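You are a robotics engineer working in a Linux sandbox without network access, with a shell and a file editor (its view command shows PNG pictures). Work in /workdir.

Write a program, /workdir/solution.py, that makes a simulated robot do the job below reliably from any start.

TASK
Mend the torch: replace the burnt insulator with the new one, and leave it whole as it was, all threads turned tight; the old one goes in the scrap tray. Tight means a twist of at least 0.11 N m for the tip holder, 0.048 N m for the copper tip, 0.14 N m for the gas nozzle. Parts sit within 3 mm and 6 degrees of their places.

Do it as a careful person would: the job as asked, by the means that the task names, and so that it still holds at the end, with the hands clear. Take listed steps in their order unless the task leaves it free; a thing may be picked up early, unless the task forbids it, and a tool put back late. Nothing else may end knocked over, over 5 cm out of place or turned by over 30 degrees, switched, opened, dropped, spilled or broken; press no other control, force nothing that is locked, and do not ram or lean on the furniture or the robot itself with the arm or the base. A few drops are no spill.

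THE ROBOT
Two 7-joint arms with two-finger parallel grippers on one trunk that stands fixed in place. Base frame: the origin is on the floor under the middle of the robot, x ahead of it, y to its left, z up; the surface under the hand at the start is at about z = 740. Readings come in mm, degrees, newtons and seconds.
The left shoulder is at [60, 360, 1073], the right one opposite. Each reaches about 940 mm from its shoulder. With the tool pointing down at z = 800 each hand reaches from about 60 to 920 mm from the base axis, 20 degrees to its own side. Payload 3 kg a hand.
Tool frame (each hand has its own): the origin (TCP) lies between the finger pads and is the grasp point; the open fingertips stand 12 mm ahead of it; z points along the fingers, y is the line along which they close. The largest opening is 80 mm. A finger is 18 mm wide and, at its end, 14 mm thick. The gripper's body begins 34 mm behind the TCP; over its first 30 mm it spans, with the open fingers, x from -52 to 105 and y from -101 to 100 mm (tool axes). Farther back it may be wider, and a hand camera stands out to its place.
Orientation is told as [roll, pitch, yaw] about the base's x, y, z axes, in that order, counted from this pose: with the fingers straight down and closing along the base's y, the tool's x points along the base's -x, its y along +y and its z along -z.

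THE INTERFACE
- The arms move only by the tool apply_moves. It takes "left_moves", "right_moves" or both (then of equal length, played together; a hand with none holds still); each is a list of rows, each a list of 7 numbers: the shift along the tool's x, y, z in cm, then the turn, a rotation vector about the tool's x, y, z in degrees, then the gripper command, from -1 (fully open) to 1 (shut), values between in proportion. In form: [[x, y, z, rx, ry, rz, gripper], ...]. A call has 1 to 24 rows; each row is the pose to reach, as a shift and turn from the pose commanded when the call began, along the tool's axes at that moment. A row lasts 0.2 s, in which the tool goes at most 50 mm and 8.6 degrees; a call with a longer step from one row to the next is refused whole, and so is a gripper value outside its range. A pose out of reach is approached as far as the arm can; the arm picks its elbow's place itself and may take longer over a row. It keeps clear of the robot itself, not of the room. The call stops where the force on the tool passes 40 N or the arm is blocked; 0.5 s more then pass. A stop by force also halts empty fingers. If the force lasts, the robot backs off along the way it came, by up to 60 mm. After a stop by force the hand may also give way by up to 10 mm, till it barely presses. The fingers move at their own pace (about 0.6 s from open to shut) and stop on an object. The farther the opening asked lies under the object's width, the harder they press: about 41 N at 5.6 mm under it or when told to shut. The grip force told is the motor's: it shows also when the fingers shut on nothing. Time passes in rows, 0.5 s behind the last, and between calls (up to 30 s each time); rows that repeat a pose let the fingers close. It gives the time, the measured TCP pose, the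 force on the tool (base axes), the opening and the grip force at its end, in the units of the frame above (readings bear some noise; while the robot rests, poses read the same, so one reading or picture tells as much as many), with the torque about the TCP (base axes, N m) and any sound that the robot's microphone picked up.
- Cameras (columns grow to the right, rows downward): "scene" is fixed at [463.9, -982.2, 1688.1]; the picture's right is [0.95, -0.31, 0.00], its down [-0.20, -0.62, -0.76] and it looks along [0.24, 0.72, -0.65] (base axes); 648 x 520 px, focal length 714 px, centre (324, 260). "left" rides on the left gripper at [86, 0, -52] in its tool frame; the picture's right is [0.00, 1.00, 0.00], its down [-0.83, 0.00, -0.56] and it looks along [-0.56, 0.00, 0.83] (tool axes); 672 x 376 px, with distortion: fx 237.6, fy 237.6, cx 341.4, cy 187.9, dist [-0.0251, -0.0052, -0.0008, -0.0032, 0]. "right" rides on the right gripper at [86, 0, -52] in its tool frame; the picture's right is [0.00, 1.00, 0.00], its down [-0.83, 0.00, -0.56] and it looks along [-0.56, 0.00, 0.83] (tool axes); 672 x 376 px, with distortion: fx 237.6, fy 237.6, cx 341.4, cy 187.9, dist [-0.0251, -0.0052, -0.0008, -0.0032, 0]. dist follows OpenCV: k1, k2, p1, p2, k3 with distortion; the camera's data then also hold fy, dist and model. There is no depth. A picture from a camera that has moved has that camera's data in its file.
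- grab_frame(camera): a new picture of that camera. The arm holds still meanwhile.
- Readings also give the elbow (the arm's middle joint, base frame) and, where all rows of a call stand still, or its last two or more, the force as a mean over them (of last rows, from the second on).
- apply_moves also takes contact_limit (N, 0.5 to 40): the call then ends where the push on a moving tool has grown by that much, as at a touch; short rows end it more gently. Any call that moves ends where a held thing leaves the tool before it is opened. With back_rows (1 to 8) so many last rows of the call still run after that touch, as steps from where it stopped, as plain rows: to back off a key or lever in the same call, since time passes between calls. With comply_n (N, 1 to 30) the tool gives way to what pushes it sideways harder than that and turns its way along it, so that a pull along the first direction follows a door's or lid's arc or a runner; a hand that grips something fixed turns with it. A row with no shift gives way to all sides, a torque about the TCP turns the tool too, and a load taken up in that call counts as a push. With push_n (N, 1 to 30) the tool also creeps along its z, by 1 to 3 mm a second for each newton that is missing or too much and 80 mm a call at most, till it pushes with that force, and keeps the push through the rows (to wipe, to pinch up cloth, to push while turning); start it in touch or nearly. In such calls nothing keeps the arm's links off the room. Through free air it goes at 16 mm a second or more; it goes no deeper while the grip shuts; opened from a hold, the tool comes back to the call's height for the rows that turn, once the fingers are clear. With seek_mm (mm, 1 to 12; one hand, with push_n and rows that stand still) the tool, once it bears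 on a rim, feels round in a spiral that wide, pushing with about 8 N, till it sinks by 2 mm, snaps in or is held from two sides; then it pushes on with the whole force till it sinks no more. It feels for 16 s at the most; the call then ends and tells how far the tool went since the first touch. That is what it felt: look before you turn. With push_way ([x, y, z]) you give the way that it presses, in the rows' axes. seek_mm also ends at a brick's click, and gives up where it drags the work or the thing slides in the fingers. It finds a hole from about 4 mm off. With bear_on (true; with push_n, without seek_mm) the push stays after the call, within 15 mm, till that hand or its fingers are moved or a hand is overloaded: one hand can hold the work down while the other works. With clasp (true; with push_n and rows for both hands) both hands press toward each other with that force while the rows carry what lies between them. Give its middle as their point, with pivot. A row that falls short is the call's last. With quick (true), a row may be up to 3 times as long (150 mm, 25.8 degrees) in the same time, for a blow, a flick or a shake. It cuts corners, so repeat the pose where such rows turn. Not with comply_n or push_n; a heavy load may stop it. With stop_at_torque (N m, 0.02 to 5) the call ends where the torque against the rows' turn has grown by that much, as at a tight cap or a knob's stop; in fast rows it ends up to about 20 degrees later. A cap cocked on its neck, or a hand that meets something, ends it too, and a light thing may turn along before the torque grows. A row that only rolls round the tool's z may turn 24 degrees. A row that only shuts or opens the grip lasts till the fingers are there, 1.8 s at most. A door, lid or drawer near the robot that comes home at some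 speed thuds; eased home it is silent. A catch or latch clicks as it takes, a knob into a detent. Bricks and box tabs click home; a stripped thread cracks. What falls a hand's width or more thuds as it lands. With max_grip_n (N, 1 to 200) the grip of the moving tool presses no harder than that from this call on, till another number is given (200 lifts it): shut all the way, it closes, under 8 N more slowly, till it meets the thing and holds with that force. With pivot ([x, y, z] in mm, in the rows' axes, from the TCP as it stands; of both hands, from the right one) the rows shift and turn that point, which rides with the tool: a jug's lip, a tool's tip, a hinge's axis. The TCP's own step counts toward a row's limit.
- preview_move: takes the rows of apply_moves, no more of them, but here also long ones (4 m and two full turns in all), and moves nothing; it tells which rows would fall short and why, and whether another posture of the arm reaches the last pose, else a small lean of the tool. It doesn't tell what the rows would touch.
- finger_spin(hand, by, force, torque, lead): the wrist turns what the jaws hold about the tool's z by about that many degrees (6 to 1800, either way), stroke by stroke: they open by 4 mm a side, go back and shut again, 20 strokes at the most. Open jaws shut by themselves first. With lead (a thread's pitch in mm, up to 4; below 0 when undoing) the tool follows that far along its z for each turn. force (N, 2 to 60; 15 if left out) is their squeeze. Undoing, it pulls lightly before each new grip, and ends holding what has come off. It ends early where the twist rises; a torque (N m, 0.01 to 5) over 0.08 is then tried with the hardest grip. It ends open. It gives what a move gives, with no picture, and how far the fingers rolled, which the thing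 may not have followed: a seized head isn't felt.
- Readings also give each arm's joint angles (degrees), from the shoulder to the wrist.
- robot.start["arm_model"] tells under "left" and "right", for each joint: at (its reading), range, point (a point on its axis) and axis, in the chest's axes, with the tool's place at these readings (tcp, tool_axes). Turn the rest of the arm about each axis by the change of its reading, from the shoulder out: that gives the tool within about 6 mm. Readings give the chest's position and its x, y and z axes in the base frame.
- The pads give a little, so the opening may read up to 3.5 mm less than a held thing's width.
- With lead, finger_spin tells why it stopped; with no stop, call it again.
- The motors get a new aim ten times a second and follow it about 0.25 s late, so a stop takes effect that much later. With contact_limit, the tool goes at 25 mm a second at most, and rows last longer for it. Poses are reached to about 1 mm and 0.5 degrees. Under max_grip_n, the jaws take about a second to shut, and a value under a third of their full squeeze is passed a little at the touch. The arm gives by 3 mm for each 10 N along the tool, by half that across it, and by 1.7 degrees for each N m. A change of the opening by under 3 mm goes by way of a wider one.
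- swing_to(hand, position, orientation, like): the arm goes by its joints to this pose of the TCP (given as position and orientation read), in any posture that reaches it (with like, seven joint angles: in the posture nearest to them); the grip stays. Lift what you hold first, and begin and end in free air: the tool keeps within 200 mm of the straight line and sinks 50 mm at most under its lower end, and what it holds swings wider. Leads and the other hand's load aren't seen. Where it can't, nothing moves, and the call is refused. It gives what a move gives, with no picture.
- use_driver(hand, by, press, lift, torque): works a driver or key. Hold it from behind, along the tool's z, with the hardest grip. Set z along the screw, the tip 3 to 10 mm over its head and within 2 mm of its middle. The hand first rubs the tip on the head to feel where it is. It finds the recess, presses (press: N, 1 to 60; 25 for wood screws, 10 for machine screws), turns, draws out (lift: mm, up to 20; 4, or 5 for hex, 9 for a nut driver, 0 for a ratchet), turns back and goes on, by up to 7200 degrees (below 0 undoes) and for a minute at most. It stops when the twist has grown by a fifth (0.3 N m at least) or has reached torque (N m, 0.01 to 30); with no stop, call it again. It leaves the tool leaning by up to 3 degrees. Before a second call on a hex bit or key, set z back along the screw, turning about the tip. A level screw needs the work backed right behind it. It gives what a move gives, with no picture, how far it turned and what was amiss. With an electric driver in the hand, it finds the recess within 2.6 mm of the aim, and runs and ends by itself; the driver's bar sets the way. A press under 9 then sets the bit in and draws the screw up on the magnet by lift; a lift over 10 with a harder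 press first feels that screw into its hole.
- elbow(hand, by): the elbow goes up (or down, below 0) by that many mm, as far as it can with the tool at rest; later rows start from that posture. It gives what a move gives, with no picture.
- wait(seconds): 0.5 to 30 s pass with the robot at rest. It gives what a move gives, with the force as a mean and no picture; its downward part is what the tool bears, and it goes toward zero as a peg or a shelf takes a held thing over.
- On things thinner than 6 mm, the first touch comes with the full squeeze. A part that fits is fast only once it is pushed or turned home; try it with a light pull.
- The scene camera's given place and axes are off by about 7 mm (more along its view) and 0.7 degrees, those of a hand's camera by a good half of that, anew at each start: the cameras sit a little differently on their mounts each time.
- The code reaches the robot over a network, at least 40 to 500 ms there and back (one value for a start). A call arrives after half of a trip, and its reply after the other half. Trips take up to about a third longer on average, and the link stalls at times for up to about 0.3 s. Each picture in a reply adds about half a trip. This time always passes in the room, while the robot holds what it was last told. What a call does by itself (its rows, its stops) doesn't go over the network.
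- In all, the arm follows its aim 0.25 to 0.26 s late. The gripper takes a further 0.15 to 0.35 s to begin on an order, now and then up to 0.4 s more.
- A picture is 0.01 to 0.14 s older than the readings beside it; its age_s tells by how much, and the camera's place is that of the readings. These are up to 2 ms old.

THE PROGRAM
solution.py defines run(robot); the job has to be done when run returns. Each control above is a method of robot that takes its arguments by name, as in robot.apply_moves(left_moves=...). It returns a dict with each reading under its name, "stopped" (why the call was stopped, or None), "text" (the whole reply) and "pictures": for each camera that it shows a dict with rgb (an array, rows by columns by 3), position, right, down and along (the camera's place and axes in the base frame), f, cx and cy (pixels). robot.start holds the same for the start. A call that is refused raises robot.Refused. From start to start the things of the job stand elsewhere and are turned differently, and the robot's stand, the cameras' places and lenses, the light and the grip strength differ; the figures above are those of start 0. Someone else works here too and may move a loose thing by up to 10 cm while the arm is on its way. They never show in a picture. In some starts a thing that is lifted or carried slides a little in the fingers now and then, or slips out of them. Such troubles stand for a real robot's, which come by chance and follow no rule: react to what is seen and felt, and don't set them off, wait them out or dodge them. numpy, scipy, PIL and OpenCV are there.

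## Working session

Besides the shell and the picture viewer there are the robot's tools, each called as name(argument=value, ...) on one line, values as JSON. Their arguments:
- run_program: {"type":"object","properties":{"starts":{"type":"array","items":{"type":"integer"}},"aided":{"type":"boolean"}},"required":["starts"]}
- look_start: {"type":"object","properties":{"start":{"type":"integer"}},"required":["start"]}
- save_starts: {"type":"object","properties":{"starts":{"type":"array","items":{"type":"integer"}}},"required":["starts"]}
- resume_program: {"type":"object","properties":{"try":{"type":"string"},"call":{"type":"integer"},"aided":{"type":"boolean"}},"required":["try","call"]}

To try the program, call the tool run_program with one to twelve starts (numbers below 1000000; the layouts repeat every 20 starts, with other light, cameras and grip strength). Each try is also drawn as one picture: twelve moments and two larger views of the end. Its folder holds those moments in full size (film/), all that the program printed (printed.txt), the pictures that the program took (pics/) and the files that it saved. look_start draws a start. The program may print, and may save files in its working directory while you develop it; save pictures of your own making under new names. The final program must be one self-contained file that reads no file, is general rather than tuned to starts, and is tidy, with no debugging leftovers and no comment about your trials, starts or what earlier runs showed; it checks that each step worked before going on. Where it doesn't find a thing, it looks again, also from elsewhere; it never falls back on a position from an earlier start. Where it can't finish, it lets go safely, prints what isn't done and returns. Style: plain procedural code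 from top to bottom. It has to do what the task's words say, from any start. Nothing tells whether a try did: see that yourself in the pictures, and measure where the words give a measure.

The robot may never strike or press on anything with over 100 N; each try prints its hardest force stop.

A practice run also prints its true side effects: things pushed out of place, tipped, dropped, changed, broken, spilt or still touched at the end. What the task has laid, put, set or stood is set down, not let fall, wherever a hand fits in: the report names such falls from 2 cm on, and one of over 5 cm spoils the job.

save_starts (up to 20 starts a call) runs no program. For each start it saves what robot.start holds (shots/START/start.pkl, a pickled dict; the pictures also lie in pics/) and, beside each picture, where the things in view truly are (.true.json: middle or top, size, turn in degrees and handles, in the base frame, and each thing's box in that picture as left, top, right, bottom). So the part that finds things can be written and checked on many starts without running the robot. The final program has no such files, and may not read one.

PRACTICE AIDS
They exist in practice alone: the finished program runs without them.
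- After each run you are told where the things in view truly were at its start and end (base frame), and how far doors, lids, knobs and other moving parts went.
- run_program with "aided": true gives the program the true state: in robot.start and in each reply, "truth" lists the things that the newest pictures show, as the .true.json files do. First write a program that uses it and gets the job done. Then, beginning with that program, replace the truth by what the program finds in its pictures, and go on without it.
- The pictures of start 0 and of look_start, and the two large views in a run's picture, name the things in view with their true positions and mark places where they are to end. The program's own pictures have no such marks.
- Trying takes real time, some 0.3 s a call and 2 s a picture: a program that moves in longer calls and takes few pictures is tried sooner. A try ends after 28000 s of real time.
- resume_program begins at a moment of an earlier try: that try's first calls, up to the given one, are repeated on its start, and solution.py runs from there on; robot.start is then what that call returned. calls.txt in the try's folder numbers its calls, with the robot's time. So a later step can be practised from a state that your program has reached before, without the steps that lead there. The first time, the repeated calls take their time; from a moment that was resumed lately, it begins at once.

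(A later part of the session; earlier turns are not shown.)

run_program(starts=[56,57,58,59,60,61,62,63,64,65,66,67], aided=true)

```text
start 56: the program ran to its end; ended at 672 s after 324 calls; force stops 0; side effects: none; picture: runs/030_start56/film.png
truly, at the start (base frame, mm): new insulator middle [597.0, -99.0, 746.0], turned -41.0 degrees; copper tip middle [710.0, -100.0, 870.0], turned -90.0 degrees; gas nozzle middle [710.0, -100.0, 847.0], turned -90.0 degrees; scrap top [775.0, -5.0, 744.0], turned -122.0 degrees; scrap tray middle [775.0, -5.0, 755.0], turned -122.0 degrees
truly, at the end (base frame, mm): new insulator middle [710.0, -101.0, 824.0], turned 2.0 degrees; copper tip middle [710.0, -100.0, 870.0], turned 72.0 degrees; gas nozzle middle [710.0, -100.0, 847.0], turned -80.0 degrees; burnt insulator middle [775.0, -6.0, 750.0], turned -110.0 degrees; scrap top [775.0, -5.0, 744.0], turned -122.0 degrees
SLID diffuser [0.2 1.8 1.6] 0 pic 257
SLID diffuser [-0.4  1.4  1.7] 0 pic 265
The torch is mended.

start 57: the program ran to its end; ended at 609 s after 319 calls; force stops 0; side effects: none; picture: runs/030_start57/film.png
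truly, at the start (base frame, mm): new insulator middle [501.0, -104.0, 746.0], turned -55.0 degrees; copper tip middle [660.0, -100.0, 870.0], turned -90.0 degrees; gas nozzle middle [660.0, -100.0, 847.0], turned -90.0 degrees; scrap top [588.0, -1.0, 744.0], turned -115.0 degrees; scrap tray middle [588.0, -1.0, 755.0], turned -115.0 degrees
truly, at the end (base frame, mm): new insulator middle [659.0, -100.0, 824.0], turned -63.0 degrees; copper tip middle [660.0, -100.0, 870.0], turned 55.0 degrees; gas nozzle middle [660.0, -100.0, 847.0], turned -80.0 degrees; burnt insulator middle [588.0, -4.0, 750.0], turned -134.0 degrees; scrap top [588.0, -1.0, 744.0], turned -115.0 degrees
The torch is mended.

start 58: the program ran to its end; ended at 652 s after 324 calls; force stops 0; side effects: none; picture: runs/030_start58/film.png
truly, at the start (base frame, mm): new insulator middle [642.0, 90.0, 746.0], turned 48.0 degrees; gas nozzle middle [660.0, 50.0, 847.0], turned -90.0 degrees; scrap top [468.0, -44.0, 744.0], turned -56.0 degrees; scrap tray middle [468.0, -44.0, 755.0], turned -56.0 degrees
truly, at the end (base frame, mm): copper tip middle [660.0, 50.0, 870.0], turned -109.0 degrees; gas nozzle middle [660.0, 50.0, 847.0], turned -95.0 degrees; burnt insulator middle [469.0, -43.0, 750.0], turned -53.0 degrees; scrap top [468.0, -44.0, 744.0], turned -56.0 degrees
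The torch is mended.

start 59: the program ran to its end; ended at 347 s after 135 calls; force stops 0; side effects: none; picture: runs/030_start59/film.png
truly, at the start (base frame, mm): new insulator middle [664.0, 97.0, 746.0], turned -13.0 degrees; gas nozzle middle [710.0, 50.0, 847.0], turned -90.0 degrees; scrap top [574.0, 57.0, 744.0], turned 106.0 degrees; scrap tray middle [574.0, 57.0, 755.0], turned 106.0 degrees
truly, at the end (base frame, mm): new insulator middle [664.0, 97.0, 746.0], turned -13.0 degrees; gas diffuser middle [591.0, 271.0, 747.0], turned -80.0 degrees; tip holder middle [461.0, -121.0, 754.0], turned -25.0 degrees; copper tip middle [461.0, -121.0, 780.0], turned -25.0 degrees; gas nozzle middle [742.0, 220.0, 781.0], turned -172.0 degrees; burnt insulator middle [572.0, 57.0, 750.0], turned -90.0 degrees; scrap top [574.0, 57.0, 744.0], turned 106.0 degrees
Trouble: the new insulator is out of reach
Trouble: the new insulator is out of reach
Trouble: the new insulator is out of reach
Trouble: the new insulator is out of reach
Trouble: the new insulator is out of reach
Not done: put the new insulator on; screw the tip holder on; tighten the tip holder; tighten the copper tip; put the gas diffuser on; screw the gas nozzle on; tighten the gas nozzle

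start 60: the program ran to its end; ended at 615 s after 317 calls; force stops 0; side effects: none; picture: runs/030_start60/film.png
truly, at the start (base frame, mm): new insulator middle [674.0, -246.0, 746.0], turned 96.0 degrees; gas nozzle middle [760.0, -100.0, 847.0], turned -90.0 degrees; scrap top [766.0, 59.0, 744.0], turned -178.0 degrees; scrap tray middle [766.0, 59.0, 755.0], turned -178.0 degrees
truly, at the end (base frame, mm): new insulator middle [760.0, -100.0, 824.0], turned 95.0 degrees; copper tip middle [760.0, -100.0, 870.0], turned 74.0 degrees; gas nozzle middle [760.0, -100.0, 847.0], turned -81.0 degrees; burnt insulator middle [764.0, 56.0, 750.0], turned -45.0 degrees; scrap top [766.0, 59.0, 744.0], turned -178.0 degrees
SLID holder [-2.2 -0.2  0.5] 0 pic 103
The torch is mended.

start 61: the program ran to its end; ended at 645 s after 344 calls; force stops 1, the hardest at 40 N; side effects: none; picture: runs/030_start61/film.png
truly, at the start (base frame, mm): new insulator middle [841.0, 0.0, 746.0], turned 108.0 degrees; gas nozzle middle [810.0, -100.0, 847.0], turned -90.0 degrees; scrap top [713.0, -59.0, 744.0], turned -86.0 degrees; scrap tray middle [713.0, -59.0, 755.0], turned -86.0 degrees
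truly, at the end (base frame, mm): new insulator middle [809.0, -100.0, 824.0], turned -86.0 degrees; copper tip middle [810.0, -100.0, 870.0], turned 56.0 degrees; gas nozzle middle [810.0, -100.0, 847.0], turned -83.0 degrees; burnt insulator middle [712.0, -59.0, 750.0], turned -79.0 degrees; scrap top [713.0, -59.0, 744.0], turned -86.0 degrees
SLID holder [ 0.1  2.2 26. ] 5 pic 98
SLID holder [ 0.2  2.4 27. ] 5 pic 102
Trouble: the new insulator slipped from the fingers
The torch is mended.

start 62: the program ran to its end; ended at 562 s after 309 calls; force stops 0; side effects: none; picture: runs/030_start62/film.png
truly, at the start (base frame, mm): new insulator middle [535.0, -206.0, 746.0], turned 121.0 degrees; gas nozzle middle [760.0, -100.0, 847.0], turned -90.0 degrees; scrap top [676.0, -79.0, 744.0], turned 70.0 degrees
truly, at the end (base frame, mm): copper tip middle [760.0, -100.0, 870.0], turned 84.0 degrees; gas nozzle middle [760.0, -100.0, 847.0], turned -82.0 degrees; burnt insulator middle [677.0, -77.0, 750.0], turned -110.0 degrees; scrap top [676.0, -79.0, 744.0], turned 70.0 degrees
SLID diffuser [-0.6  0.2  3.3] 0 pic 242
SLID diffuser [-0.2  0.8  3.2] 0 pic 246
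The torch is mended.

start 63: the program ran to its end; ended at 616 s after 322 calls; force stops 0; side effects: none; picture: runs/030_start63/film.png
truly, at the start (base frame, mm): new insulator middle [864.0, 39.0, 746.0], turned 17.0 degrees; gas nozzle middle [810.0, -100.0, 847.0], turned -90.0 degrees; scrap top [702.0, -58.0, 744.0], turned -94.0 degrees
truly, at the end (base frame, mm): new insulator middle [811.0, -100.0, 824.0], turned 125.0 degrees; tip holder middle [810.0, -100.0, 844.0], turned 76.0 degrees; copper tip middle [810.0, -100.0, 870.0], turned 76.0 degrees; gas nozzle middle [810.0, -100.0, 847.0], turned -78.0 degrees; burnt insulator middle [703.0, -59.0, 750.0], turned -109.0 degrees; scrap top [702.0, -58.0, 744.0], turned -94.0 degrees
The torch is mended.

start 64: the program ran to its end; ended at 678 s after 312 calls; force stops 0; side effects: none; picture: runs/030_start64/film.png
truly, at the start (base frame, mm): new insulator middle [794.0, -89.0, 746.0], turned 56.0 degrees; gas nozzle middle [710.0, -50.0, 847.0], turned -90.0 degrees; scrap top [739.0, 54.0, 744.0], turned 112.0 degrees
truly, at the end (base frame, mm): new insulator middle [710.0, -50.0, 824.0], turned 79.0 degrees; copper tip middle [710.0, -50.0, 870.0], turned 62.0 degrees; gas nozzle middle [710.0, -50.0, 847.0], turned -81.0 degrees; burnt insulator middle [738.0, 54.0, 750.0], turned -88.0 degrees; scrap top [739.0, 54.0, 744.0], turned 112.0 degrees
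The torch is mended.

start 65: the program ran to its end; ended at 723 s after 339 calls; force stops 0; side effects: none; picture: runs/030_start65/film.png
truly, at the start (base frame, mm): new insulator middle [832.0, -80.0, 746.0], turned 92.0 degrees; copper tip middle [760.0, 0.0, 870.0], turned -90.0 degrees; gas nozzle middle [760.0, 0.0, 847.0], turned -90.0 degrees; scrap top [647.0, 103.0, 744.0], turned -24.0 degrees; scrap tray middle [647.0, 103.0, 755.0], turned -24.0 degrees
truly, at the end (base frame, mm): new insulator middle [761.0, 0.0, 824.0], turned -46.0 degrees; copper tip middle [760.0, 0.0, 870.0], turned 61.0 degrees; gas nozzle middle [760.0, 0.0, 847.0], turned -81.0 degrees; burnt insulator middle [651.0, 102.0, 750.0], turned -74.0 degrees; scrap top [647.0, 103.0, 744.0], turned -24.0 degrees
STRAYED [-1.4  3.  -3.2] [  0.  -20.    0.1] (np.float64(0.0), np.float64(-20.0))
STRAYED [ 0.8 -3.   2.9] [  0.1   0.  -57.6] (np.float64(-57.48222944587873), np.float64(0.0))
STRAYED [-2.  -1.  -3.8] [ -0.1  -0.2 103.5] (np.float64(103.43244571723744), np.float64(0.0))
STRAYED [1. 1. 4.] [-0.2  0.  12.8] (np.float64(13.432445717237428), np.float64(2.7755575615628914e-17))
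The torch is mended.

start 66: the program ran to its end; ended at 628 s after 341 calls; force stops 0; side effects: none; picture: runs/030_start66/film.png
truly, at the start (base frame, mm): new insulator middle [567.0, -152.0, 746.0], turned 29.0 degrees; gas nozzle middle [710.0, 0.0, 847.0], turned -90.0 degrees; scrap top [708.0, 74.0, 744.0], turned -166.0 degrees; scrap tray middle [708.0, 74.0, 755.0], turned -166.0 degrees
truly, at the end (base frame, mm): copper tip middle [710.0, 0.0, 870.0], turned 62.0 degrees; gas nozzle middle [710.0, 0.0, 847.0], turned -84.0 degrees; burnt insulator middle [708.0, 74.0, 750.0], turned -170.0 degrees; scrap top [708.0, 74.0, 744.0], turned -166.0 degrees
SLID holder [-1.6 -1.8  0.6] 0 pic 105
SLID holder [-1.2 -2.8  0.9] 0 pic 109
STRAYED [-2.7 -0.   4. ] [ -0.1   0.2 128.3] (np.float64(127.89518390512268), np.float64(0.0))
STRAYED [ 3.5 -0.7 -4.7] [ 0.2 -0.2 37.5] (np.float64(37.89518390512269), np.float64(-2.7755575615628914e-17))
The torch is mended.

start 67: the program ran to its end; ended at 644 s after 346 calls; force stops 0; side effects: none; picture: runs/030_start67/film.png
truly, at the start (base frame, mm): new insulator middle [794.0, 43.0, 746.0], turned -142.0 degrees; gas nozzle middle [710.0, 50.0, 847.0], turned -90.0 degrees; scrap top [662.0, 165.0, 744.0], turned -118.0 degrees; scrap tray middle [662.0, 165.0, 755.0], turned -118.0 degrees
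truly, at the end (base frame, mm): copper tip middle [710.0, 50.0, 870.0], turned 68.0 degrees; gas nozzle middle [710.0, 50.0, 847.0], turned 78.0 degrees; burnt insulator middle [662.0, 163.0, 750.0], turned -90.0 degrees; scrap top [662.0, 165.0, 744.0], turned -118.0 degrees
MOVED new insulator [  1.9   3.6 -10.1]
The torch is mended.
```

```bash
cd /workdir; grep "#" runs/030_start59/log.txt | cut -c1-330 | head -16; echo; awk '/nozzle high by/{f=1} f' runs/030_start67/log.txt | cut -c1-200; grep -B2 -A4 "MOVED" runs/030_start67/log.txt | cut -c1-200; grep "find new" -A1 runs/030_start67/log.txt | cut -c1-100
```

```text
   # card score 0.9056777
   # overview (array([706.,  47., 740.]), np.int64(-90)) (array([847.6, -12.5, 740. ]), np.float64(-4.5))
   # calibrate right [-1.8, -3.15, -4.43, 0.94, -0.1, -0.31, -4.89, -2.69] 0.9541984732824428
   # calibrate left [2.82, 1.26, 3.7, 0.68, 0.25, 0.44, -4.27, -2.33] 0.9446564885496184
   # card score 0.9739946
   # tray score 0.9590014
   # tray (array([577.,  57., 740.]), 107.0)
   # find new insulator [664.3  95.3 745.8] 0.83
   #   lying? [668.3  95.3 750.1] 10 0.89
   # survey [710.3  49.3 740. ] -90 (array([854.1,  -5.3, 740. ]), np.float64(-6.0)) {'new insulator': (array([662.4,  94.4, 750.1]), array([1. , 0.3, 0. ]))}
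   # axis [710.   49.9 740. ]
   # nozzle off at 0.0
   # touch 1.1
   # find nozzle [740.  220.  781.2] 0.95
   # touch 0.9
   # find diffuser [590.  270.  747.3] 0.94

   # nozzle high by -0.2
309 PIC left slide_on<screw_on | nins [710, 50, 824] y-31 t0; ctip [710, 50, 870] y68 t0; gnoz [710, 50, 853] y79 t0; bins [662, 163, 750] y-90 t0; stra [662, 165, 755] y-118 t0
310 576 l screw_on [710.5, 50.6, 865.1] [0.0, 0.0, -115.9] F[-3.3, 5.3, 0.7] T-0.04 op27.9/30  
311 578 l comes_off<screw_on [710.5, 50.6, 865.1] [0.0, -0.1, -115.9] F[-1.0, 2.9, -7.1] T-0.04 op27.9/30  
312 578 l comes_off<screw_on [710.5, 50.6, 865.1] [0.0, -0.1, -115.9] F[-4.2, 4.5, 1.7] T-0.03 op27.9/30  
313 583 l regrip<screw_on [710.1, 50.1, 865.7] [-0.2, 0.2, 64.4] F[-3.3, 1.7, 0.2] T0.00 op27.8/53  
314 585 l turn<screw_on [709.9, 49.6, 864.9] [0.0, 0.0, -115.9] F[-3.3, 0.6, -0.4] T-0.02 op27.8/53  
315 590 l regrip<screw_on [710.0, 49.8, 865.1] [-0.1, 0.4, 64.3] F[-2.3, 1.3, -0.1] T-0.04 op27.8/53  
316 592 l turn<screw_on [710.0, 49.8, 864.1] [0.0, -0.1, -115.9] F[-5.0, 2.2, 1.2] T-0.06 op27.8/53  
317 596 l regrip<screw_on [709.7, 49.0, 864.1] [0.1, 0.1, 64.3] F[-4.2, 2.8, 0.9] T0.01 op27.8/53  
318 598 l turn<screw_on [710.3, 50.6, 863.1] [0.0, 0.1, -116.0] F[-3.9, 2.6, 0.5] T-0.01 op27.8/53  
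319 603 l regrip<screw_on [709.8, 49.4, 863.8] [0.2, 0.1, 64.2] F[-1.1, 2.3, 1.0] T0.03 op27.8/53  
320 605 l turn<screw_on [710.4, 50.3, 862.8] [0.0, 0.0, -115.8] F[-2.0, 2.4, 0.7] T-0.06 op27.8/53  
321 610 l regrip<screw_on [709.8, 49.5, 862.3] [-0.4, 0.2, 64.3] F[-0.2, -0.6, 0.5] T0.02 op27.8/53  
322 612 l turn<screw_on [710.2, 50.1, 861.2] [0.0, -0.2, -106.8] F[-0.1, -1.2, -0.3] T0.00 op27.8/53 row 8 : the torque grew by the amount asked; the commanded p 
   # nozzle turned 1071.2943202613567
323 613 l set_gap<leave_torch<screw_on [710.2, 50.1, 861.3] [0.0, -0.2, -106.8] F[0.1, -0.5, 0.7] T0.00 op41.6/0  
324 615 l leave_torch<screw_on [710.0, 50.7, 928.2] [0.0, -0.2, -106.7] F[0.4, -0.2, 0.2] T-0.04 op41.6/0  
325 618 l travel<reach_onto_torch<tighten [710.3, 50.0, 924.3] [-0.1, 0.0, 4.6] F[-0.5, -0.3, 0.4] T-0.04 op44.1/0  
326 622 l reach_onto_torch<tighten<tighten_nozzle [709.7, 49.5, 861.2] [0.0, 0.1, 4.3] F[0.0, -0.7, 0.3] T-0.03 op44.1/0  
327 623 l set_gap<grip<tighten [709.8, 49.7, 861.4] [0.0, 0.1, 4.4] F[-2.1, 1.9, 0.9] T-0.02 op28.6/53  
328 624 l turn_tight<tighten<tighten_nozzle [709.8, 49.7, 861.4] [0.0, 0.1, 2.3] F[-0.1, 0.0, 0.2] T0.23 op28.6/53  
329 625 l mean_twist<turn_tight<tighten [709.8, 49.7, 861.4] [0.0, 0.1, 2.3] F[0.3, 0.0, 0.5] T0.18 op28.6/53  
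330 626 l mean_twist<turn_tight<tighten [709.8, 49.7, 861.4] [0.0, 0.1, 2.3] F[-0.6, 1.3, 0.0] T0.17 op28.6/53  
331 627 l turn_tight<tighten<tighten_nozzle [709.8, 49.7, 861.4] [0.0, 0.1, -0.2] F[-0.7, -0.1, 1.0] T0.21 op28.6/53  
332 628 l mean_twist<turn_tight<tighten [709.8, 49.7, 861.4] [0.0, 0.1, -0.2] F[-0.4, 0.7, -0.6] T0.20 op28.6/53  
333 629 l mean_twist<turn_tight<tighten [709.8, 49.7, 861.4] [0.0, 0.1, -0.2] F[-0.3, -0.5, 0.0] T0.17 op28.6/53  
334 630 l turn_tight<tighten<tighten_nozzle [709.8, 49.8, 861.4] [0.0, 0.1, -2.8] F[-0.1, -0.6, 0.9] T0.22 op28.6/53  
335 631 l mean_twist<turn_tight<tighten [709.8, 49.8, 861.4] [0.0, 0.1, -2.8] F[-0.3, -0.6, 1.0] T0.18 op28.6/53  
336 632 l mean_twist<turn_tight<tighten [709.8, 49.8, 861.4] [0.0, 0.1, -2.8] F[-0.4, 1.1, 0.5] T0.19 op28.6/53  
337 633 l turn_tight<tighten<tighten_nozzle [709.8, 49.8, 861.4] [0.0, 0.1, -5.3] F[-0.6, 0.5, 0.1] T0.21 op28.6/53  
338 634 l mean_twist<turn_tight<tighten [709.8, 49.8, 861.4] [0.0, 0.1, -5.3] F[-0.4, 0.2, 0.1] T0.21 op28.6/53  
339 635 l mean_twist<turn_tight<tighten [709.8, 49.8, 861.4] [0.0, 0.1, -5.3] F[0.1, 0.1, 0.2] T0.22 op28.6/53  
340 636 l turn_tight<tighten<tighten_nozzle [709.8, 49.8, 861.4] [0.0, 0.1, -7.2] F[0.3, 0.0, -0.1] T0.50 op28.7/53  
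341 637 l mean_twist<turn_tight<tighten [709.8, 49.8, 861.4] [0.0, 0.1, -7.3] F[-0.1, 0.3, -0.2] T0.50 op28.4/53  
342 638 l mean_twist<turn_tight<tighten [709.8, 49.8, 861.4] [0.0, 0.1, -7.3] F[1.5, -1.0, 0.7] T0.49 op28.4/54  
343 639 l set_gap<leave_torch<tighten [709.8, 49.8, 861.3] [0.0, 0.1, -8.3] F[-0.7, 0.5, -0.3] T-0.03 op41.7/0  
344 641 l leave_torch<tighten<tighten_nozzle [709.4, 49.0, 928.6] [0.0, 0.0, -8.3] F[0.5, -0.2, -0.2] T0.02 op41.7/0  
345 PIC left tighten<tighten_nozzle | nins [710, 50, 824] y-31 t0; ctip [710, 50, 870] y68 t0; gnoz [710, 50, 847] y78 t0; bins [662, 163, 750] y-90 t0; stra [662, 165, 755] y-118 t0
346 644 l travel<rest<stand_clear [401.6, 480.5, 1101.0] [0.1, -0.2, -0.3] F[1.0, -0.3, -0.6] T0.03 op59.6/0  
   # The torch is mended.
136 PIC left pick_up<fetch<take | nins [794, 43, 746] y-142 t0; thol [768, 331, 754] y24 t0; ctip [768, 331, 780] y24 t0; gnoz [529, 10, 781] y-26 t0; bins [662, 163, 750] y-90 t0; stra [662, 165, 755
   # find new insulator [794.4  43.8 745.8] 0.96
   # MOVED new insulator [  1.9   3.6 -10.1]
137 305 l travel<look_from_side<pick_up [795.3, 43.3, 826.0] [-0.2, 0.1, -53.2] F[0.3, 0.2, -0.5] T0.00 op60.1/0  
138 PIC left look_from_side<pick_up<fetch | nins [794, 43, 746] y-142 t0; ctip [768, 331, 780] y24 t0; gnoz [529, 10, 781] y-26 t0; stra [662, 165, 755] y-118 t0
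139 309 l travel<pick_up<fetch [793.8, 43.2, 825.6] [0.0, 6.1, -143.5] F[-1.3, -0.3, 0.1] T-0.03 op49.9/0  
140 310 l travel<pick_up<fetch [795.0, 42.7, 796.4] [0.0, 6.1, -143.4] F[-0.4, 0.3, -0.4] T0.01 op49.9/0  
   # find new insulator [796.1  39.1 745.8] 0.79
   #   lying? [798.1  41.1 750.1] 0 0.86
--
   # find new insulator [794.4  43.8 745.8] 0.96
   # MOVED new insulator [  1.9   3.6 -10.1]
--
   # find new insulator [794.3  43.4 745.8] 0.94
142 311 l travel<pick_up<fetch [794.9, 42.9, 783.1] [0.0, 6.0, -143.4] F[0.3, 0.2, -0.4] T-0.01 op34
--
   # find new insulator [520.  290.  745.8] 0.97
156 334 l travel<look_from_side<pick_up [520.4, 289.1, 797.1] [0.2, 0.0, 81.3] F[0.2, -0.2, -0.2] T-
--
   # find new insulator [519.9 290.  745.8] 0.95
160 337 l travel<pick_up<fetch [520.1, 290.1, 783.7] [0.2, 0.2, -8.8] F[0.3, 0.1, -0.4] T0.05 op34.1
```

```bash
cd /workdir && awk '/nozzle high by/{f=1} f' runs/027_start45/log.txt | cut -c1-200; echo; grep -B3 -A3 STRAYED runs/030_start6[56]/log.txt | cut -c22-190 | grep -v PIC; echo; grep -B8 -A12 "passed\|40 N" runs/030_start61/log.txt | cut -c1-220 | head -60
```

```text
   # nozzle high by -0.1
389 PIC right slide_on<screw_on | nins [759, -1, 824] y-46 t0; ctip [760, 0, 870] y65 t0; gnoz [760, 0, 853] y-18 t0; stra [647, 103, 755] y-24 t0
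390 737 r screw_on [760.3, -0.9, 865.6] [-0.1, 0.0, -62.9] F[-1.3, -3.1, 0.5] T-0.03 op27.9/26  
391 738 r comes_off<screw_on [760.3, -0.9, 865.6] [0.0, 0.0, -63.2] F[1.6, -3.4, -5.8] T0.04 op27.9/26  
392 739 r comes_off<screw_on [760.3, -0.9, 865.6] [0.0, 0.0, -63.2] F[-0.4, -3.9, 0.7] T0.00 op27.9/26  
393 743 r regrip<screw_on [759.7, 0.6, 866.3] [0.3, 0.1, 117.3] F[-4.6, -1.9, 1.1] T-0.06 op27.9/44  
394 745 r turn<screw_on [760.6, -1.0, 865.1] [-0.1, 0.0, -62.9] F[-7.1, -6.4, 2.9] T-0.05 op27.8/44  
395 750 r regrip<screw_on [759.8, 0.3, 865.0] [0.1, 0.3, 117.2] F[-1.4, 0.6, 0.3] T0.02 op27.9/44  
396 752 r turn<screw_on [760.3, -0.5, 863.9] [-0.1, -0.1, -63.1] F[-1.9, -2.9, 0.3] T0.02 op27.9/44  
397 757 r regrip<screw_on [760.0, 0.1, 864.6] [0.2, 0.3, 117.1] F[-0.5, 0.6, 1.4] T-0.05 op27.9/44  
398 759 r turn<screw_on [760.0, -0.3, 863.4] [0.0, -0.1, -63.2] F[0.1, -3.7, -0.2] T-0.03 op27.8/43  
399 763 r regrip<screw_on [760.1, -0.1, 862.6] [0.5, -0.2, 117.3] F[-2.4, -1.6, -0.5] T-0.04 op27.9/44  
400 765 r turn<screw_on [760.0, 0.1, 861.5] [0.0, 0.1, -62.6] F[-0.1, -0.8, 0.0] T-0.04 op27.8/44  
401 770 r regrip<screw_on [759.9, 0.5, 862.2] [0.1, 0.1, 117.3] F[1.1, 0.8, 0.6] T0.00 op27.9/44  
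402 772 r turn<screw_on [760.4, -0.7, 861.2] [0.0, -0.1, -50.0] F[0.5, 0.1, 0.0] T0.08 op27.9/45 row 8 : the torque grew by the amount asked; the commanded p 
   # nozzle turned 1067.201588125638
403 774 r set_gap<leave_torch<screw_on [760.4, -0.7, 861.2] [0.0, -0.1, -50.5] F[-0.3, -0.1, 0.4] T-0.03 op41.8/0  
404 775 r leave_torch<screw_on [759.5, -0.9, 928.6] [0.0, -0.1, -50.5] F[0.9, -0.4, -0.2] T0.01 op41.8/0  
405 779 r travel<reach_onto_torch<tighten [759.8, -0.0, 922.9] [0.2, 0.1, 56.9] F[-0.5, 1.4, 0.5] T0.00 op43.4/0  
406 782 r reach_onto_torch<tighten<tighten_nozzle [760.3, -0.4, 861.5] [0.2, 0.1, 56.6] F[-0.3, 0.3, 0.5] T0.00 op43.4/0  
407 784 r set_gap<grip<tighten [760.0, -0.2, 861.0] [0.2, 0.1, 56.6] F[-0.9, -0.1, -0.2] T0.01 op28.7/44  
408 784 r turn_tight<tighten<tighten_nozzle [760.0, -0.2, 861.0] [0.2, 0.1, 54.7] F[-0.4, -0.2, 0.5] T0.19 op28.7/44  
409 786 r mean_twist<turn_tight<tighten [760.0, -0.2, 861.0] [0.2, 0.1, 54.7] F[-0.5, 0.2, 0.1] T0.19 op28.7/44  
410 787 r mean_twist<turn_tight<tighten [760.0, -0.2, 861.0] [0.2, 0.1, 54.7] F[-0.4, -0.3, -0.7] T0.18 op28.7/45  
411 788 r turn_tight<tighten<tighten_nozzle [760.0, -0.2, 861.0] [0.2, 0.1, 52.3] F[0.1, 0.8, 0.7] T0.19 op28.7/44  
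412 789 r mean_twist<turn_tight<tighten [760.0, -0.2, 861.0] [0.2, 0.1, 52.3] F[1.0, 0.5, 0.3] T0.22 op28.7/44  
413 790 r mean_twist<turn_tight<tighten [760.0, -0.2, 861.0] [0.2, 0.1, 52.3] F[1.0, 1.0, -0.6] T0.16 op28.7/44  
414 791 r turn_tight<tighten<tighten_nozzle [760.0, -0.2, 860.9] [0.2, 0.1, 49.6] F[-1.0, -0.5, 0.6] T0.23 op28.7/44  
415 792 r mean_twist<turn_tight<tighten [760.0, -0.2, 860.9] [0.2, 0.1, 49.6] F[0.6, 0.7, 0.2] T0.20 op28.7/44  
416 793 r mean_twist<turn_tight<tighten [760.0, -0.2, 860.9] [0.2, 0.1, 49.6] F[0.0, -0.2, -0.1] T0.22 op28.7/44  
417 794 r turn_tight<tighten<tighten_nozzle [760.0, -0.2, 860.9] [0.2, 0.1, 47.1] F[0.8, -3.0, 0.4] T0.22 op28.7/44  
418 795 r mean_twist<turn_tight<tighten [760.0, -0.2, 860.9] [0.2, 0.1, 47.1] F[0.1, -3.0, 1.3] T0.20 op28.7/44  
419 796 r mean_twist<turn_tight<tighten [760.0, -0.2, 860.9] [0.2, 0.1, 47.1] F[0.1, -2.1, 0.0] T0.24 op28.7/44  
420 797 r turn_tight<tighten<tighten_nozzle [760.1, -0.0, 860.9] [0.1, 0.1, 45.1] F[0.5, -0.9, 0.4] T0.35 op28.7/43  
421 798 r mean_twist<turn_tight<tighten [760.1, -0.1, 860.9] [0.1, 0.1, 45.0] F[0.2, -0.5, 0.4] T0.36 op28.7/44  
422 800 r mean_twist<turn_tight<tighten [760.1, -0.1, 860.9] [0.1, 0.1, 45.0] F[0.0, 0.3, -0.4] T0.34 op28.7/44  
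423 800 r turn_tight<tighten<tighten_nozzle [760.0, -0.1, 860.9] [0.0, 0.0, 42.3] F[-1.6, -0.8, -0.6] T0.25 op28.7/44  
424 802 r mean_twist<turn_tight<tighten [760.0, -0.1, 860.9] [0.0, 0.0, 42.3] F[-0.5, -0.2, -0.3] T0.28 op28.7/44  
425 803 r mean_twist<turn_tight<tighten [760.0, -0.1, 860.9] [0.0, 0.0, 42.3] F[-0.5, 0.4, 0.8] T0.25 op28.7/44  
426 804 r set_gap<leave_torch<tighten [760.1, -0.1, 860.9] [0.0, 0.0, 41.8] F[0.2, 0.3, 0.1] T-0.01 op41.9/0  
427 806 r leave_torch<tighten<tighten_nozzle [761.0, 0.2, 927.5] [0.0, 0.0, 41.8] F[0.4, 0.2, -0.6] T0.01 op41.9/0  
428 PIC right tighten<tighten_nozzle | nins [759, -1, 824] y-46 t0; ctip [760, 0, 870] y65 t0; gnoz [760, 0, 847] y-16 t0; bins [650, 102, 750] y-86 t0; stra [647, 103, 755] y-24 t0
429 810 r travel<rest<stand_clear [396.8, -477.4, 1100.3] [0.1, 0.1, -0.4] F[-0.9, 0.4, -0.5] T-0.01 op59.8/0  
   # The torch is mended.

txt-   # card score 0.7689228
txt-   # overview (array([754.,  -1., 740.]), np.int64(-92)) (array([944.3,  94.7, 740. ]), np.float64(-3.0))
txt-  5 8 r travel<rest<survey [397.5, -478.5, 1101.4] [0.1, -0.2, -0.1] F[-0.3, 0.4, -1.1] T-0.03 op60.1/0  
txt:   # STRAYED [-1.4  3.  -3.2] [  0.  -20.    0.1] (np.float64(0.0), np.float64(-20.0))
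txt-  6 12 l travel<calibrate<survey [765.3, 18.8, 927.8] [-0.2, -0.2, -117.8] F[-0.3, 0.9, 0.9] T0.03 op79.9/0  
txt-  8 15 l travel<calibrate<survey [754.8, -4.0, 957.9] [0.1, 0.0, -57.6] F[1.0, -0.1, 0.3] T-0.02 op79.9/0  
txt:   # STRAYED [ 0.8 -3.   2.9] [  0.1   0.  -57.6] (np.float64(-57.48222944587873), np.float64(0.0))
txt- 10 18 l travel<calibrate<survey [704.8, -3.2, 921.0] [-0.1, -0.1, 2.6] F[-0.1, -0.8, 0.3] T0.01 op79.9/0  
txt- 12 21 l travel<calibrate<survey [742.1, -24.4, 925.1] [0.0, 0.1, 63.0] F[1.3, -0.6, -0.1] T0.02 op79.9/0  

txt-260 558 r travel<look_from_side<pick_up [598.2, -232.0, 795.8] [-0.1, -0.2, 103.5] F[0.0, 0.7, -0.3] T-0.01 op60.4/0  
txt:   # STRAYED [-2.  -1.  -3.8] [ -0.1  -0.2 103.5] (np.float64(103.43244571723744), np.float64(0.0))
txt-262 562 r travel<pick_up<fetch [601.2, -230.0, 803.6] [-0.2, 0.0, 12.8] F[0.1, 0.1, -0.6] T0.05 op50.3/0  
txt-   # find diffuser [ 600.2 -231.   747.3] 0.95
txt:   # STRAYED [1. 1. 4.] [-0.2  0.  12.8] (np.float64(13.432445717237428), np.float64(2.7755575615628914e-17))
txt-264 564 r travel<pick_up<fetch [601.2, -231.2, 785.7] [-0.2, 0.0, 13.5] F[-0.4, 0.9, 0.0] T-0.02 op34.3/0  
txt-265 566 r pick_up<fetch<take [600.7, -231.3, 753.6] [-0.2, 0.1, 13.6] F[0.1, 0.0, -0.1] T0.01 op34.3/0  
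txt-266 569 r set_gap<pick_up<fetch [600.6, -231.4, 753.4] [-0.2, 0.1, 13.5] F[-0.3, -0.3, 0.5] T-0.01 op19.4/26  

txt-283 519 r travel<look_from_side<pick_up [521.4, -2.7, 927.5] [-0.2, 0.3, 128.4] F[0.7, -0.4, -0.7] T-0.02 op59.7/0  
txt-284 520 r travel<look_from_side<pick_up [519.1, -0.6, 871.5] [-0.1, 0.2, 128.3] F[-0.3, 1.0, -0.1] T-0.02 op59.7/0  
txt:   # STRAYED [-2.7 -0.   4. ] [ -0.1   0.2 128.3] (np.float64(127.89518390512268), np.float64(0.0))
txt-286 524 r travel<pick_up<fetch [525.3, -1.3, 862.8] [0.2, -0.2, 37.5] F[-0.2, 0.2, -1.0] T0.00 op57.2/0  
txt-   # find nozzle [521.8  -0.6 781.2] 0.94
txt:   # STRAYED [ 3.5 -0.7 -4.7] [ 0.2 -0.2 37.5] (np.float64(37.89518390512269), np.float64(-2.7755575615628914e-17))
txt-288 525 r travel<pick_up<fetch [521.4, -0.8, 854.6] [-0.2, 0.5, 38.2] F[-1.2, 0.4, 0.3] T-0.02 op41.4/0  
txt-289 529 r pick_up<fetch<take [519.8, -0.7, 795.9] [-0.2, 0.5, 38.2] F[0.2, 0.6, 0.3] T-0.02 op41.4/0  
txt-290 530 r settle<pick_up<fetch [520.8, -0.8, 795.8] [-0.2, 0.4, 38.2] F[0.6, -0.4, -0.3] T0.00 op41.4/0  

295 549 r pick_up<fetch<take [630.0, -258.6, 849.3] [-0.1, 0.1, 9.7] F[-0.2, 0.7, -1.7] T-0.01 op28.2/25  
296 PIC right pick_up<fetch<take | nins [809, -100, 824] y-86 t0; ctip [810, -100, 870] y56 t0; gnoz [630, -259, 836] y179 t0; bins [712, -59, 750] y-79 t0; stra [713, -59, 755] y-86 t0
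297 552 r travel<hover<slide_on [629.8, -258.9, 999.5] [-0.2, 0.1, 9.7] F[-0.6, 0.6, -1.8] T0.00 op28.2/25  
298 555 r travel<hover<slide_on [809.5, -101.3, 1000.0] [0.0, 0.3, 108.8] F[0.8, 0.3, -2.4] T0.01 op28.2/25  
299 556 r travel<hover<slide_on [809.6, -101.1, 998.2] [0.0, 0.2, 108.7] F[-0.4, 0.5, -2.3] T-0.02 op28.2/26  
300 PIC right slide_on<screw_on | nins [809, -100, 824] y-86 t0; gdif [810, -100, 849] y-85 t0; thol [810, -100, 844] y56 t0; ctip [810, -100, 870] y56 t0; gnoz [809, -101, 985] y-82 t0; bins [712, -59, 750] y-79 t0; str
301 559 r slide_on<screw_on [809.6, -100.8, 944.0] [0.0, 0.2, 108.7] F[0.0, 0.4, -0.6] T-0.04 op28.2/25  
302 565 r lower_until_touch<slide_on<screw_on [809.4, -100.6, 895.6] [0.0, 0.2, 108.7] F[0.4, -0.6, -1.7] T-0.01 op28.2/26  
303 569 r lower_until_touch<slide_on<screw_on [810.5, -101.3, 866.7] [-0.1, 0.3, 108.6] F[-0.4, -0.1, -2.6] T-0.02 op27.9/24 row 17 : F passed its limit at 40 N (the readings are from a 
   # nozzle high by 0.2
304 PIC right slide_on<screw_on | nins [809, -100, 824] y-86 t0; ctip [810, -100, 870] y56 t0; gnoz [810, -100, 853] y-87 t0; bins [712, -59, 750] y-79 t0; stra [713, -59, 755] y-86 t0
305 571 r screw_on [809.6, -99.2, 865.6] [0.0, 0.5, -71.0] F[1.4, 2.3, -1.6] T0.02 op27.9/24  
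306 572 r comes_off<screw_on [809.6, -99.2, 865.7] [0.0, 0.5, -71.1] F[2.4, 4.4, -9.8] T0.01 op27.9/24  
307 573 r comes_off<screw_on [809.6, -99.2, 865.6] [0.0, 0.5, -71.1] F[-0.1, 3.5, -1.4] T0.01 op27.9/24  
308 578 r regrip<screw_on [809.9, -99.7, 866.7] [0.0, 0.2, 109.3] F[1.0, 0.3, -0.6] T0.02 op27.9/42  
309 580 r turn<screw_on [810.0, -100.5, 865.7] [0.1, 0.1, -70.7] F[1.7, 0.2, -0.1] T0.00 op27.9/42  
310 584 r regrip<screw_on [809.8, -100.0, 865.7] [-0.2, 0.1, 109.2] F[2.4, 0.7, 0.3] T-0.02 op27.9/42  
311 586 r turn<screw_on [810.0, -100.4, 864.6] [-0.1, 0.0, -71.3] F[3.8, 0.3, -0.6] T-0.01 op27.9/42  
312 591 r regrip<screw_on [810.0, -99.8, 864.3] [-0.2, 0.1, 109.2] F[2.8, -0.1, 0.0] T-0.02 op27.9/42  
313 593 r turn<screw_on [810.0, -100.9, 863.1] [0.0, -0.2, -71.0] F[4.6, -0.8, -0.2] T-0.03 op27.9/42  
314 598 r regrip<screw_on [809.8, -99.8, 862.6] [-0.2, -0.3, 109.2] F[2.4, 0.5, 0.5] T0.04 op27.9/42  
```

```bash
cd /workdir/src; wc -l *.py; cat build.sh; cat a_head.py b_motion.py
```

```text
   86 a_head.py
  121 b_motion.py
  173 c_room.py
  449 d_vision.py
  207 e_handle.py
    7 ed.py
  347 f_torch.py
   27 x_drop.py
   25 x_drop2.py
   41 z_spy.py
 1483 total
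cd /workdir/src
case $1 in
 dev) cat a_head.py b_motion.py c_room.py d_vision.py e_handle.py f_torch.py $2 z_spy.py > ../solution.py;;
 final) cat a_head.py b_motion.py c_room.py d_vision.py e_handle.py f_torch.py | grep -v '^ *note(' | grep -v '# dev$' > ../solution.py;;
esac
python -m py_compile ../solution.py
"""Mend the torch: strip it down to its insulator, change that, and build it up again.

Lengths are in mm and angles in degrees, in the robot's base frame. A pose of a hand is its place,
its yaw about the vertical and its pitch about the line along which the fingers close.
"""
import cv2
import numpy as np
from scipy.ndimage import map_coordinates
from scipy.optimize import least_squares
from scipy.spatial import ConvexHull
from scipy.spatial.transform import Rotation

TABLE = 740.0
UP = np.array([0.0, 0.0, 1.0])
HANDS = ('left', 'right')
SIDE = {'left': 1, 'right': -1}

# outline: (height over the part's foot, radius); grip: height of the TCP over the foot; width: between
# the pads there; seat: height of the foot over the table when the part is on the torch; lead and turns:
# of its thread; rights: the lean from which it still comes to stand; sag and lying_grip: its slope when it
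# lies, and how far from the foot it is then taken.
RING = dict(grip=15, width=20.0, lead=0.0, turns=0.0, rights=28, sag=0, lying_grip=10)
INSULATOR = dict(RING, outline=[(0, 10.1), (11.5, 10.1)], seat=78)
PARTS = {
    'nozzle': dict(outline=[(0, 14.0), (6, 14.3), (54.5, 14.3), (82.5, 10.6)], grip=55, width=28.0, seat=66,
                   lead=2.0, turns=3.0, rights=4, sag=0, lying_grip=55, tints=['copper', 'black']),
    'diffuser': dict(RING, outline=[(0, 10.05), (14.6, 10.05)], seat=102, tints=['pink']),
    'holder': dict(outline=[(0, 9.2), (12, 9.2), (12, 6.5), (28, 6.5), (28, 6.05), (41.4, 6.05), (55.2, 3.15)],
                   grip=27, width=12.6, seat=90, lead=1.5, turns=4.0, rights=11, sag=4, lying_grip=41,
                   tints=['copper', 'brass']),
    'burnt insulator': dict(INSULATOR, tints=['black']),
    'new insulator': dict(INSULATOR, tints=['white']),
}
CARRY_GRIP, HARD_GRIP = 30, 200
FINGER_TIP = 12.0
STUD_TOP = TABLE + 98
TRAY_HALF = np.array([60.0, 45.0])
TRAY_FLOOR, TRAY_RIM = TABLE + 4, TABLE + 30
CARD_WIDTH, CARD_DEPTH, CARD_HEIGHT = 420.0, 193.0, 265.0

LINK = {}    # the robot, its newest reply and the hand that moved last
ARMS = {}    # for each hand: the commanded pose and opening, what it holds, its camera's correction
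WORLD = {}   # what is known of the torch, the tray, the leaflet and the table
STACK = {}   # for each part on the torch: by how many turns it is screwed on
LOOSE = {}   # for each part on the table: its foot and its axis


class Trouble(Exception):
    """A step that could not be done."""


def unit(vector):
    return np.asarray(vector, float) / np.linalg.norm(vector)


def heading(degrees):
    return np.array([np.cos(np.radians(degrees)), np.sin(np.radians(degrees)), 0.0])


def bearing(vector):
    return np.degrees(np.arctan2(vector[1], vector[0]))


def at_height(place, z):
    return np.array([place[0], place[1], z], float)


def apart(a, b):
    return np.hypot(a[0] - b[0], a[1] - b[1])


def other(hand):
    return HANDS[1 - HANDS.index(hand)]


def length_of(name):
    return PARTS[name]['outline'][-1][0]


def radius_of(name):
    return max(radius for _, radius in PARTS[name]['outline'])


def slack_of(name):
    """How far a held part can slide down before it leaves the fingers."""
    return length_of(name) + FINGER_TIP - PARTS[name]['grip']


# ---------------------------------------------------------------- moving the arms

def shoulder(hand):
    return np.array([60.0, 360.0 * SIDE[hand], 1073.0])


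def facing(hand, place):
    """The yaw at which the camera is on the shoulder's side of the place."""
    return bearing(place - shoulder(hand))


def wrist_yaw(hand, place, yaw):
    """The same yaw, counted within the range that the last joint allows at this place."""
    middle = facing(hand, place) - 45 * SIDE[hand]
    return middle + (yaw - middle + 180) % 360 - 180


def tool_axes(yaw, pitch=0.0):
    return Rotation.from_euler('ZY', [yaw, pitch], degrees=True).as_matrix() @ np.diag([-1.0, 1.0, -1.0])


def reading(hand, what):
    return np.array(LINK['reply'][hand + '_' + what], float)


def measured_axes(hand):
    return Rotation.from_euler('xyz', reading(hand, 'orientation'), degrees=True).as_matrix() @ tool_axes(0)


def adopt_measured_pose(hand):
    place, (_, pitch, yaw) = reading(hand, 'position'), reading(hand, 'orientation')
    ARMS[hand].update(place=place, axes=measured_axes(hand), pitch=pitch, yaw=wrist_yaw(hand, place, yaw))


def has_strayed(hand):
    """Whether the free hand is away from its commanded pose: under load the robot resets its aim by itself."""
    turn = Rotation.from_matrix(measured_axes(hand).T @ ARMS[hand]['axes']).magnitude()
    return np.degrees(turn) > 1.2 or np.linalg.norm(reading(hand, 'position') - ARMS[hand]['place']) > 4


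def send(hand, way, **options):
    """Run the poses (place, yaw, pitch, opening) as one call; tells why it stopped, or None."""
    arm = ARMS[hand]
    rows = [[*(arm['axes'].T @ (place - arm['place']) / 10).tolist(),
             *Rotation.from_matrix(arm['axes'].T @ tool_axes(yaw, pitch)).as_rotvec(degrees=True).tolist(),
             float(np.clip(1 - gap / 40, -1, 1))] for place, yaw, pitch, gap in way]
    reply = LINK['robot'].apply_moves(**{hand + '_moves': rows}, **options)
    LINK.update(reply=reply, hand=hand)
    stop = reply['stopped'] or ('out of reach' if 'as far as the arm can' in reply['text'] else None)
    before = arm['place']
    place, yaw, pitch, gap = way[-1]
    arm.update(place=np.array(place, float), yaw=yaw, pitch=pitch, axes=tool_axes(yaw, pitch), gap=gap)
    if stop and "on the row's line" in stop and np.linalg.norm(place - before) > 0.1:
        line = unit(place - before)
        arm['place'] = before + line * (line @ (reading(hand, 'position') - before))
    elif stop or 'push_n' in options:
        adopt_measured_pose(hand)
    if arm['load'] and gap == 0 and ('left the tool' in reply['text'] or reading(hand, 'opening') < 5):
        name, arm['load'] = arm['load']['name'], None
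        WORLD['dropped'], LOOSE[name] = name, (at_height(arm['place'], TABLE), UP)
        raise Trouble('the %s slipped from the fingers' % name)
    return stop


def play(hand, way, **options):
    """Go through any number of poses; tells why the hand stopped short, or None."""
    for first in range(0, len(way), 24):
        stop = send(hand, way[first:first + 24], **options)
        if stop:
            return stop
    return None


def straight(start, end, step):
    """The rows from one pose to another; those that only roll the hand may turn faster."""
    distance, swing = np.linalg.norm(end[0] - start[0]), np.hypot(end[1] - start[1], end[2] - start[2])
    rolls = distance < swing / 50 and max(abs(start[2]), abs(end[2])) < 1
    count = max(1, int(np.ceil(max(distance / step, swing / (22.6 if rolls else 8.0)))))
    return [(*(a + (b - a) * k / count for a, b in zip(start[:3], end[:3])), end[3]) for k in range(1, count + 1)]


def commanded(hand):
    arm = ARMS[hand]
    return arm['place'], arm['yaw'], arm['pitch'], arm['gap']


def move(hand, place=None, yaw=None, pitch=None, gap=None, step=35.0, **options):
    """Go straight to a pose; what is left out stays as it is."""
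    now = commanded(hand)
    goal = tuple(old if new is None else new for old, new in zip(now, (place, yaw, pitch, gap)))
    return play(hand, straight(now, goal, step), **options)


def set_gap(hand, gap, **options):
    """Open or shut the fingers, a second time if the call was cut short."""
    for _ in range(2):
        if not play(hand, [(*commanded(hand)[:3], gap)] * 2, **options):
            break


def settle(hand, goal, within=0.8):
    """Bring the measured TCP onto the goal: the joints stop a little short of what they are told."""
    misses = []
    for _ in range(6):
        miss = goal - reading(hand, 'position')
        if np.linalg.norm(miss[:2]) < within and abs(miss[2]) < 1.5:
            break
        misses.append(miss)
        if len(misses) == 3:
            ARMS[hand]['place'] = ARMS[hand]['place'] - np.mean(misses[1:], axis=0)
        _, yaw, pitch, gap = commanded(hand)
        nudge = np.clip(miss, -2.0, 2.0)
        if play(hand, [(goal + share * nudge, yaw, pitch, gap) for share in (0.7, 0.0)]):
            break


def lower_until_touch(hand, z, force=4.0, step=2.0):
    """Sink gently to the height z; tells whether something was met on the way."""
    return move(hand, at_height(ARMS[hand]['place'], z), step=step, contact_limit=force) not in (None, 'out of reach')
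```

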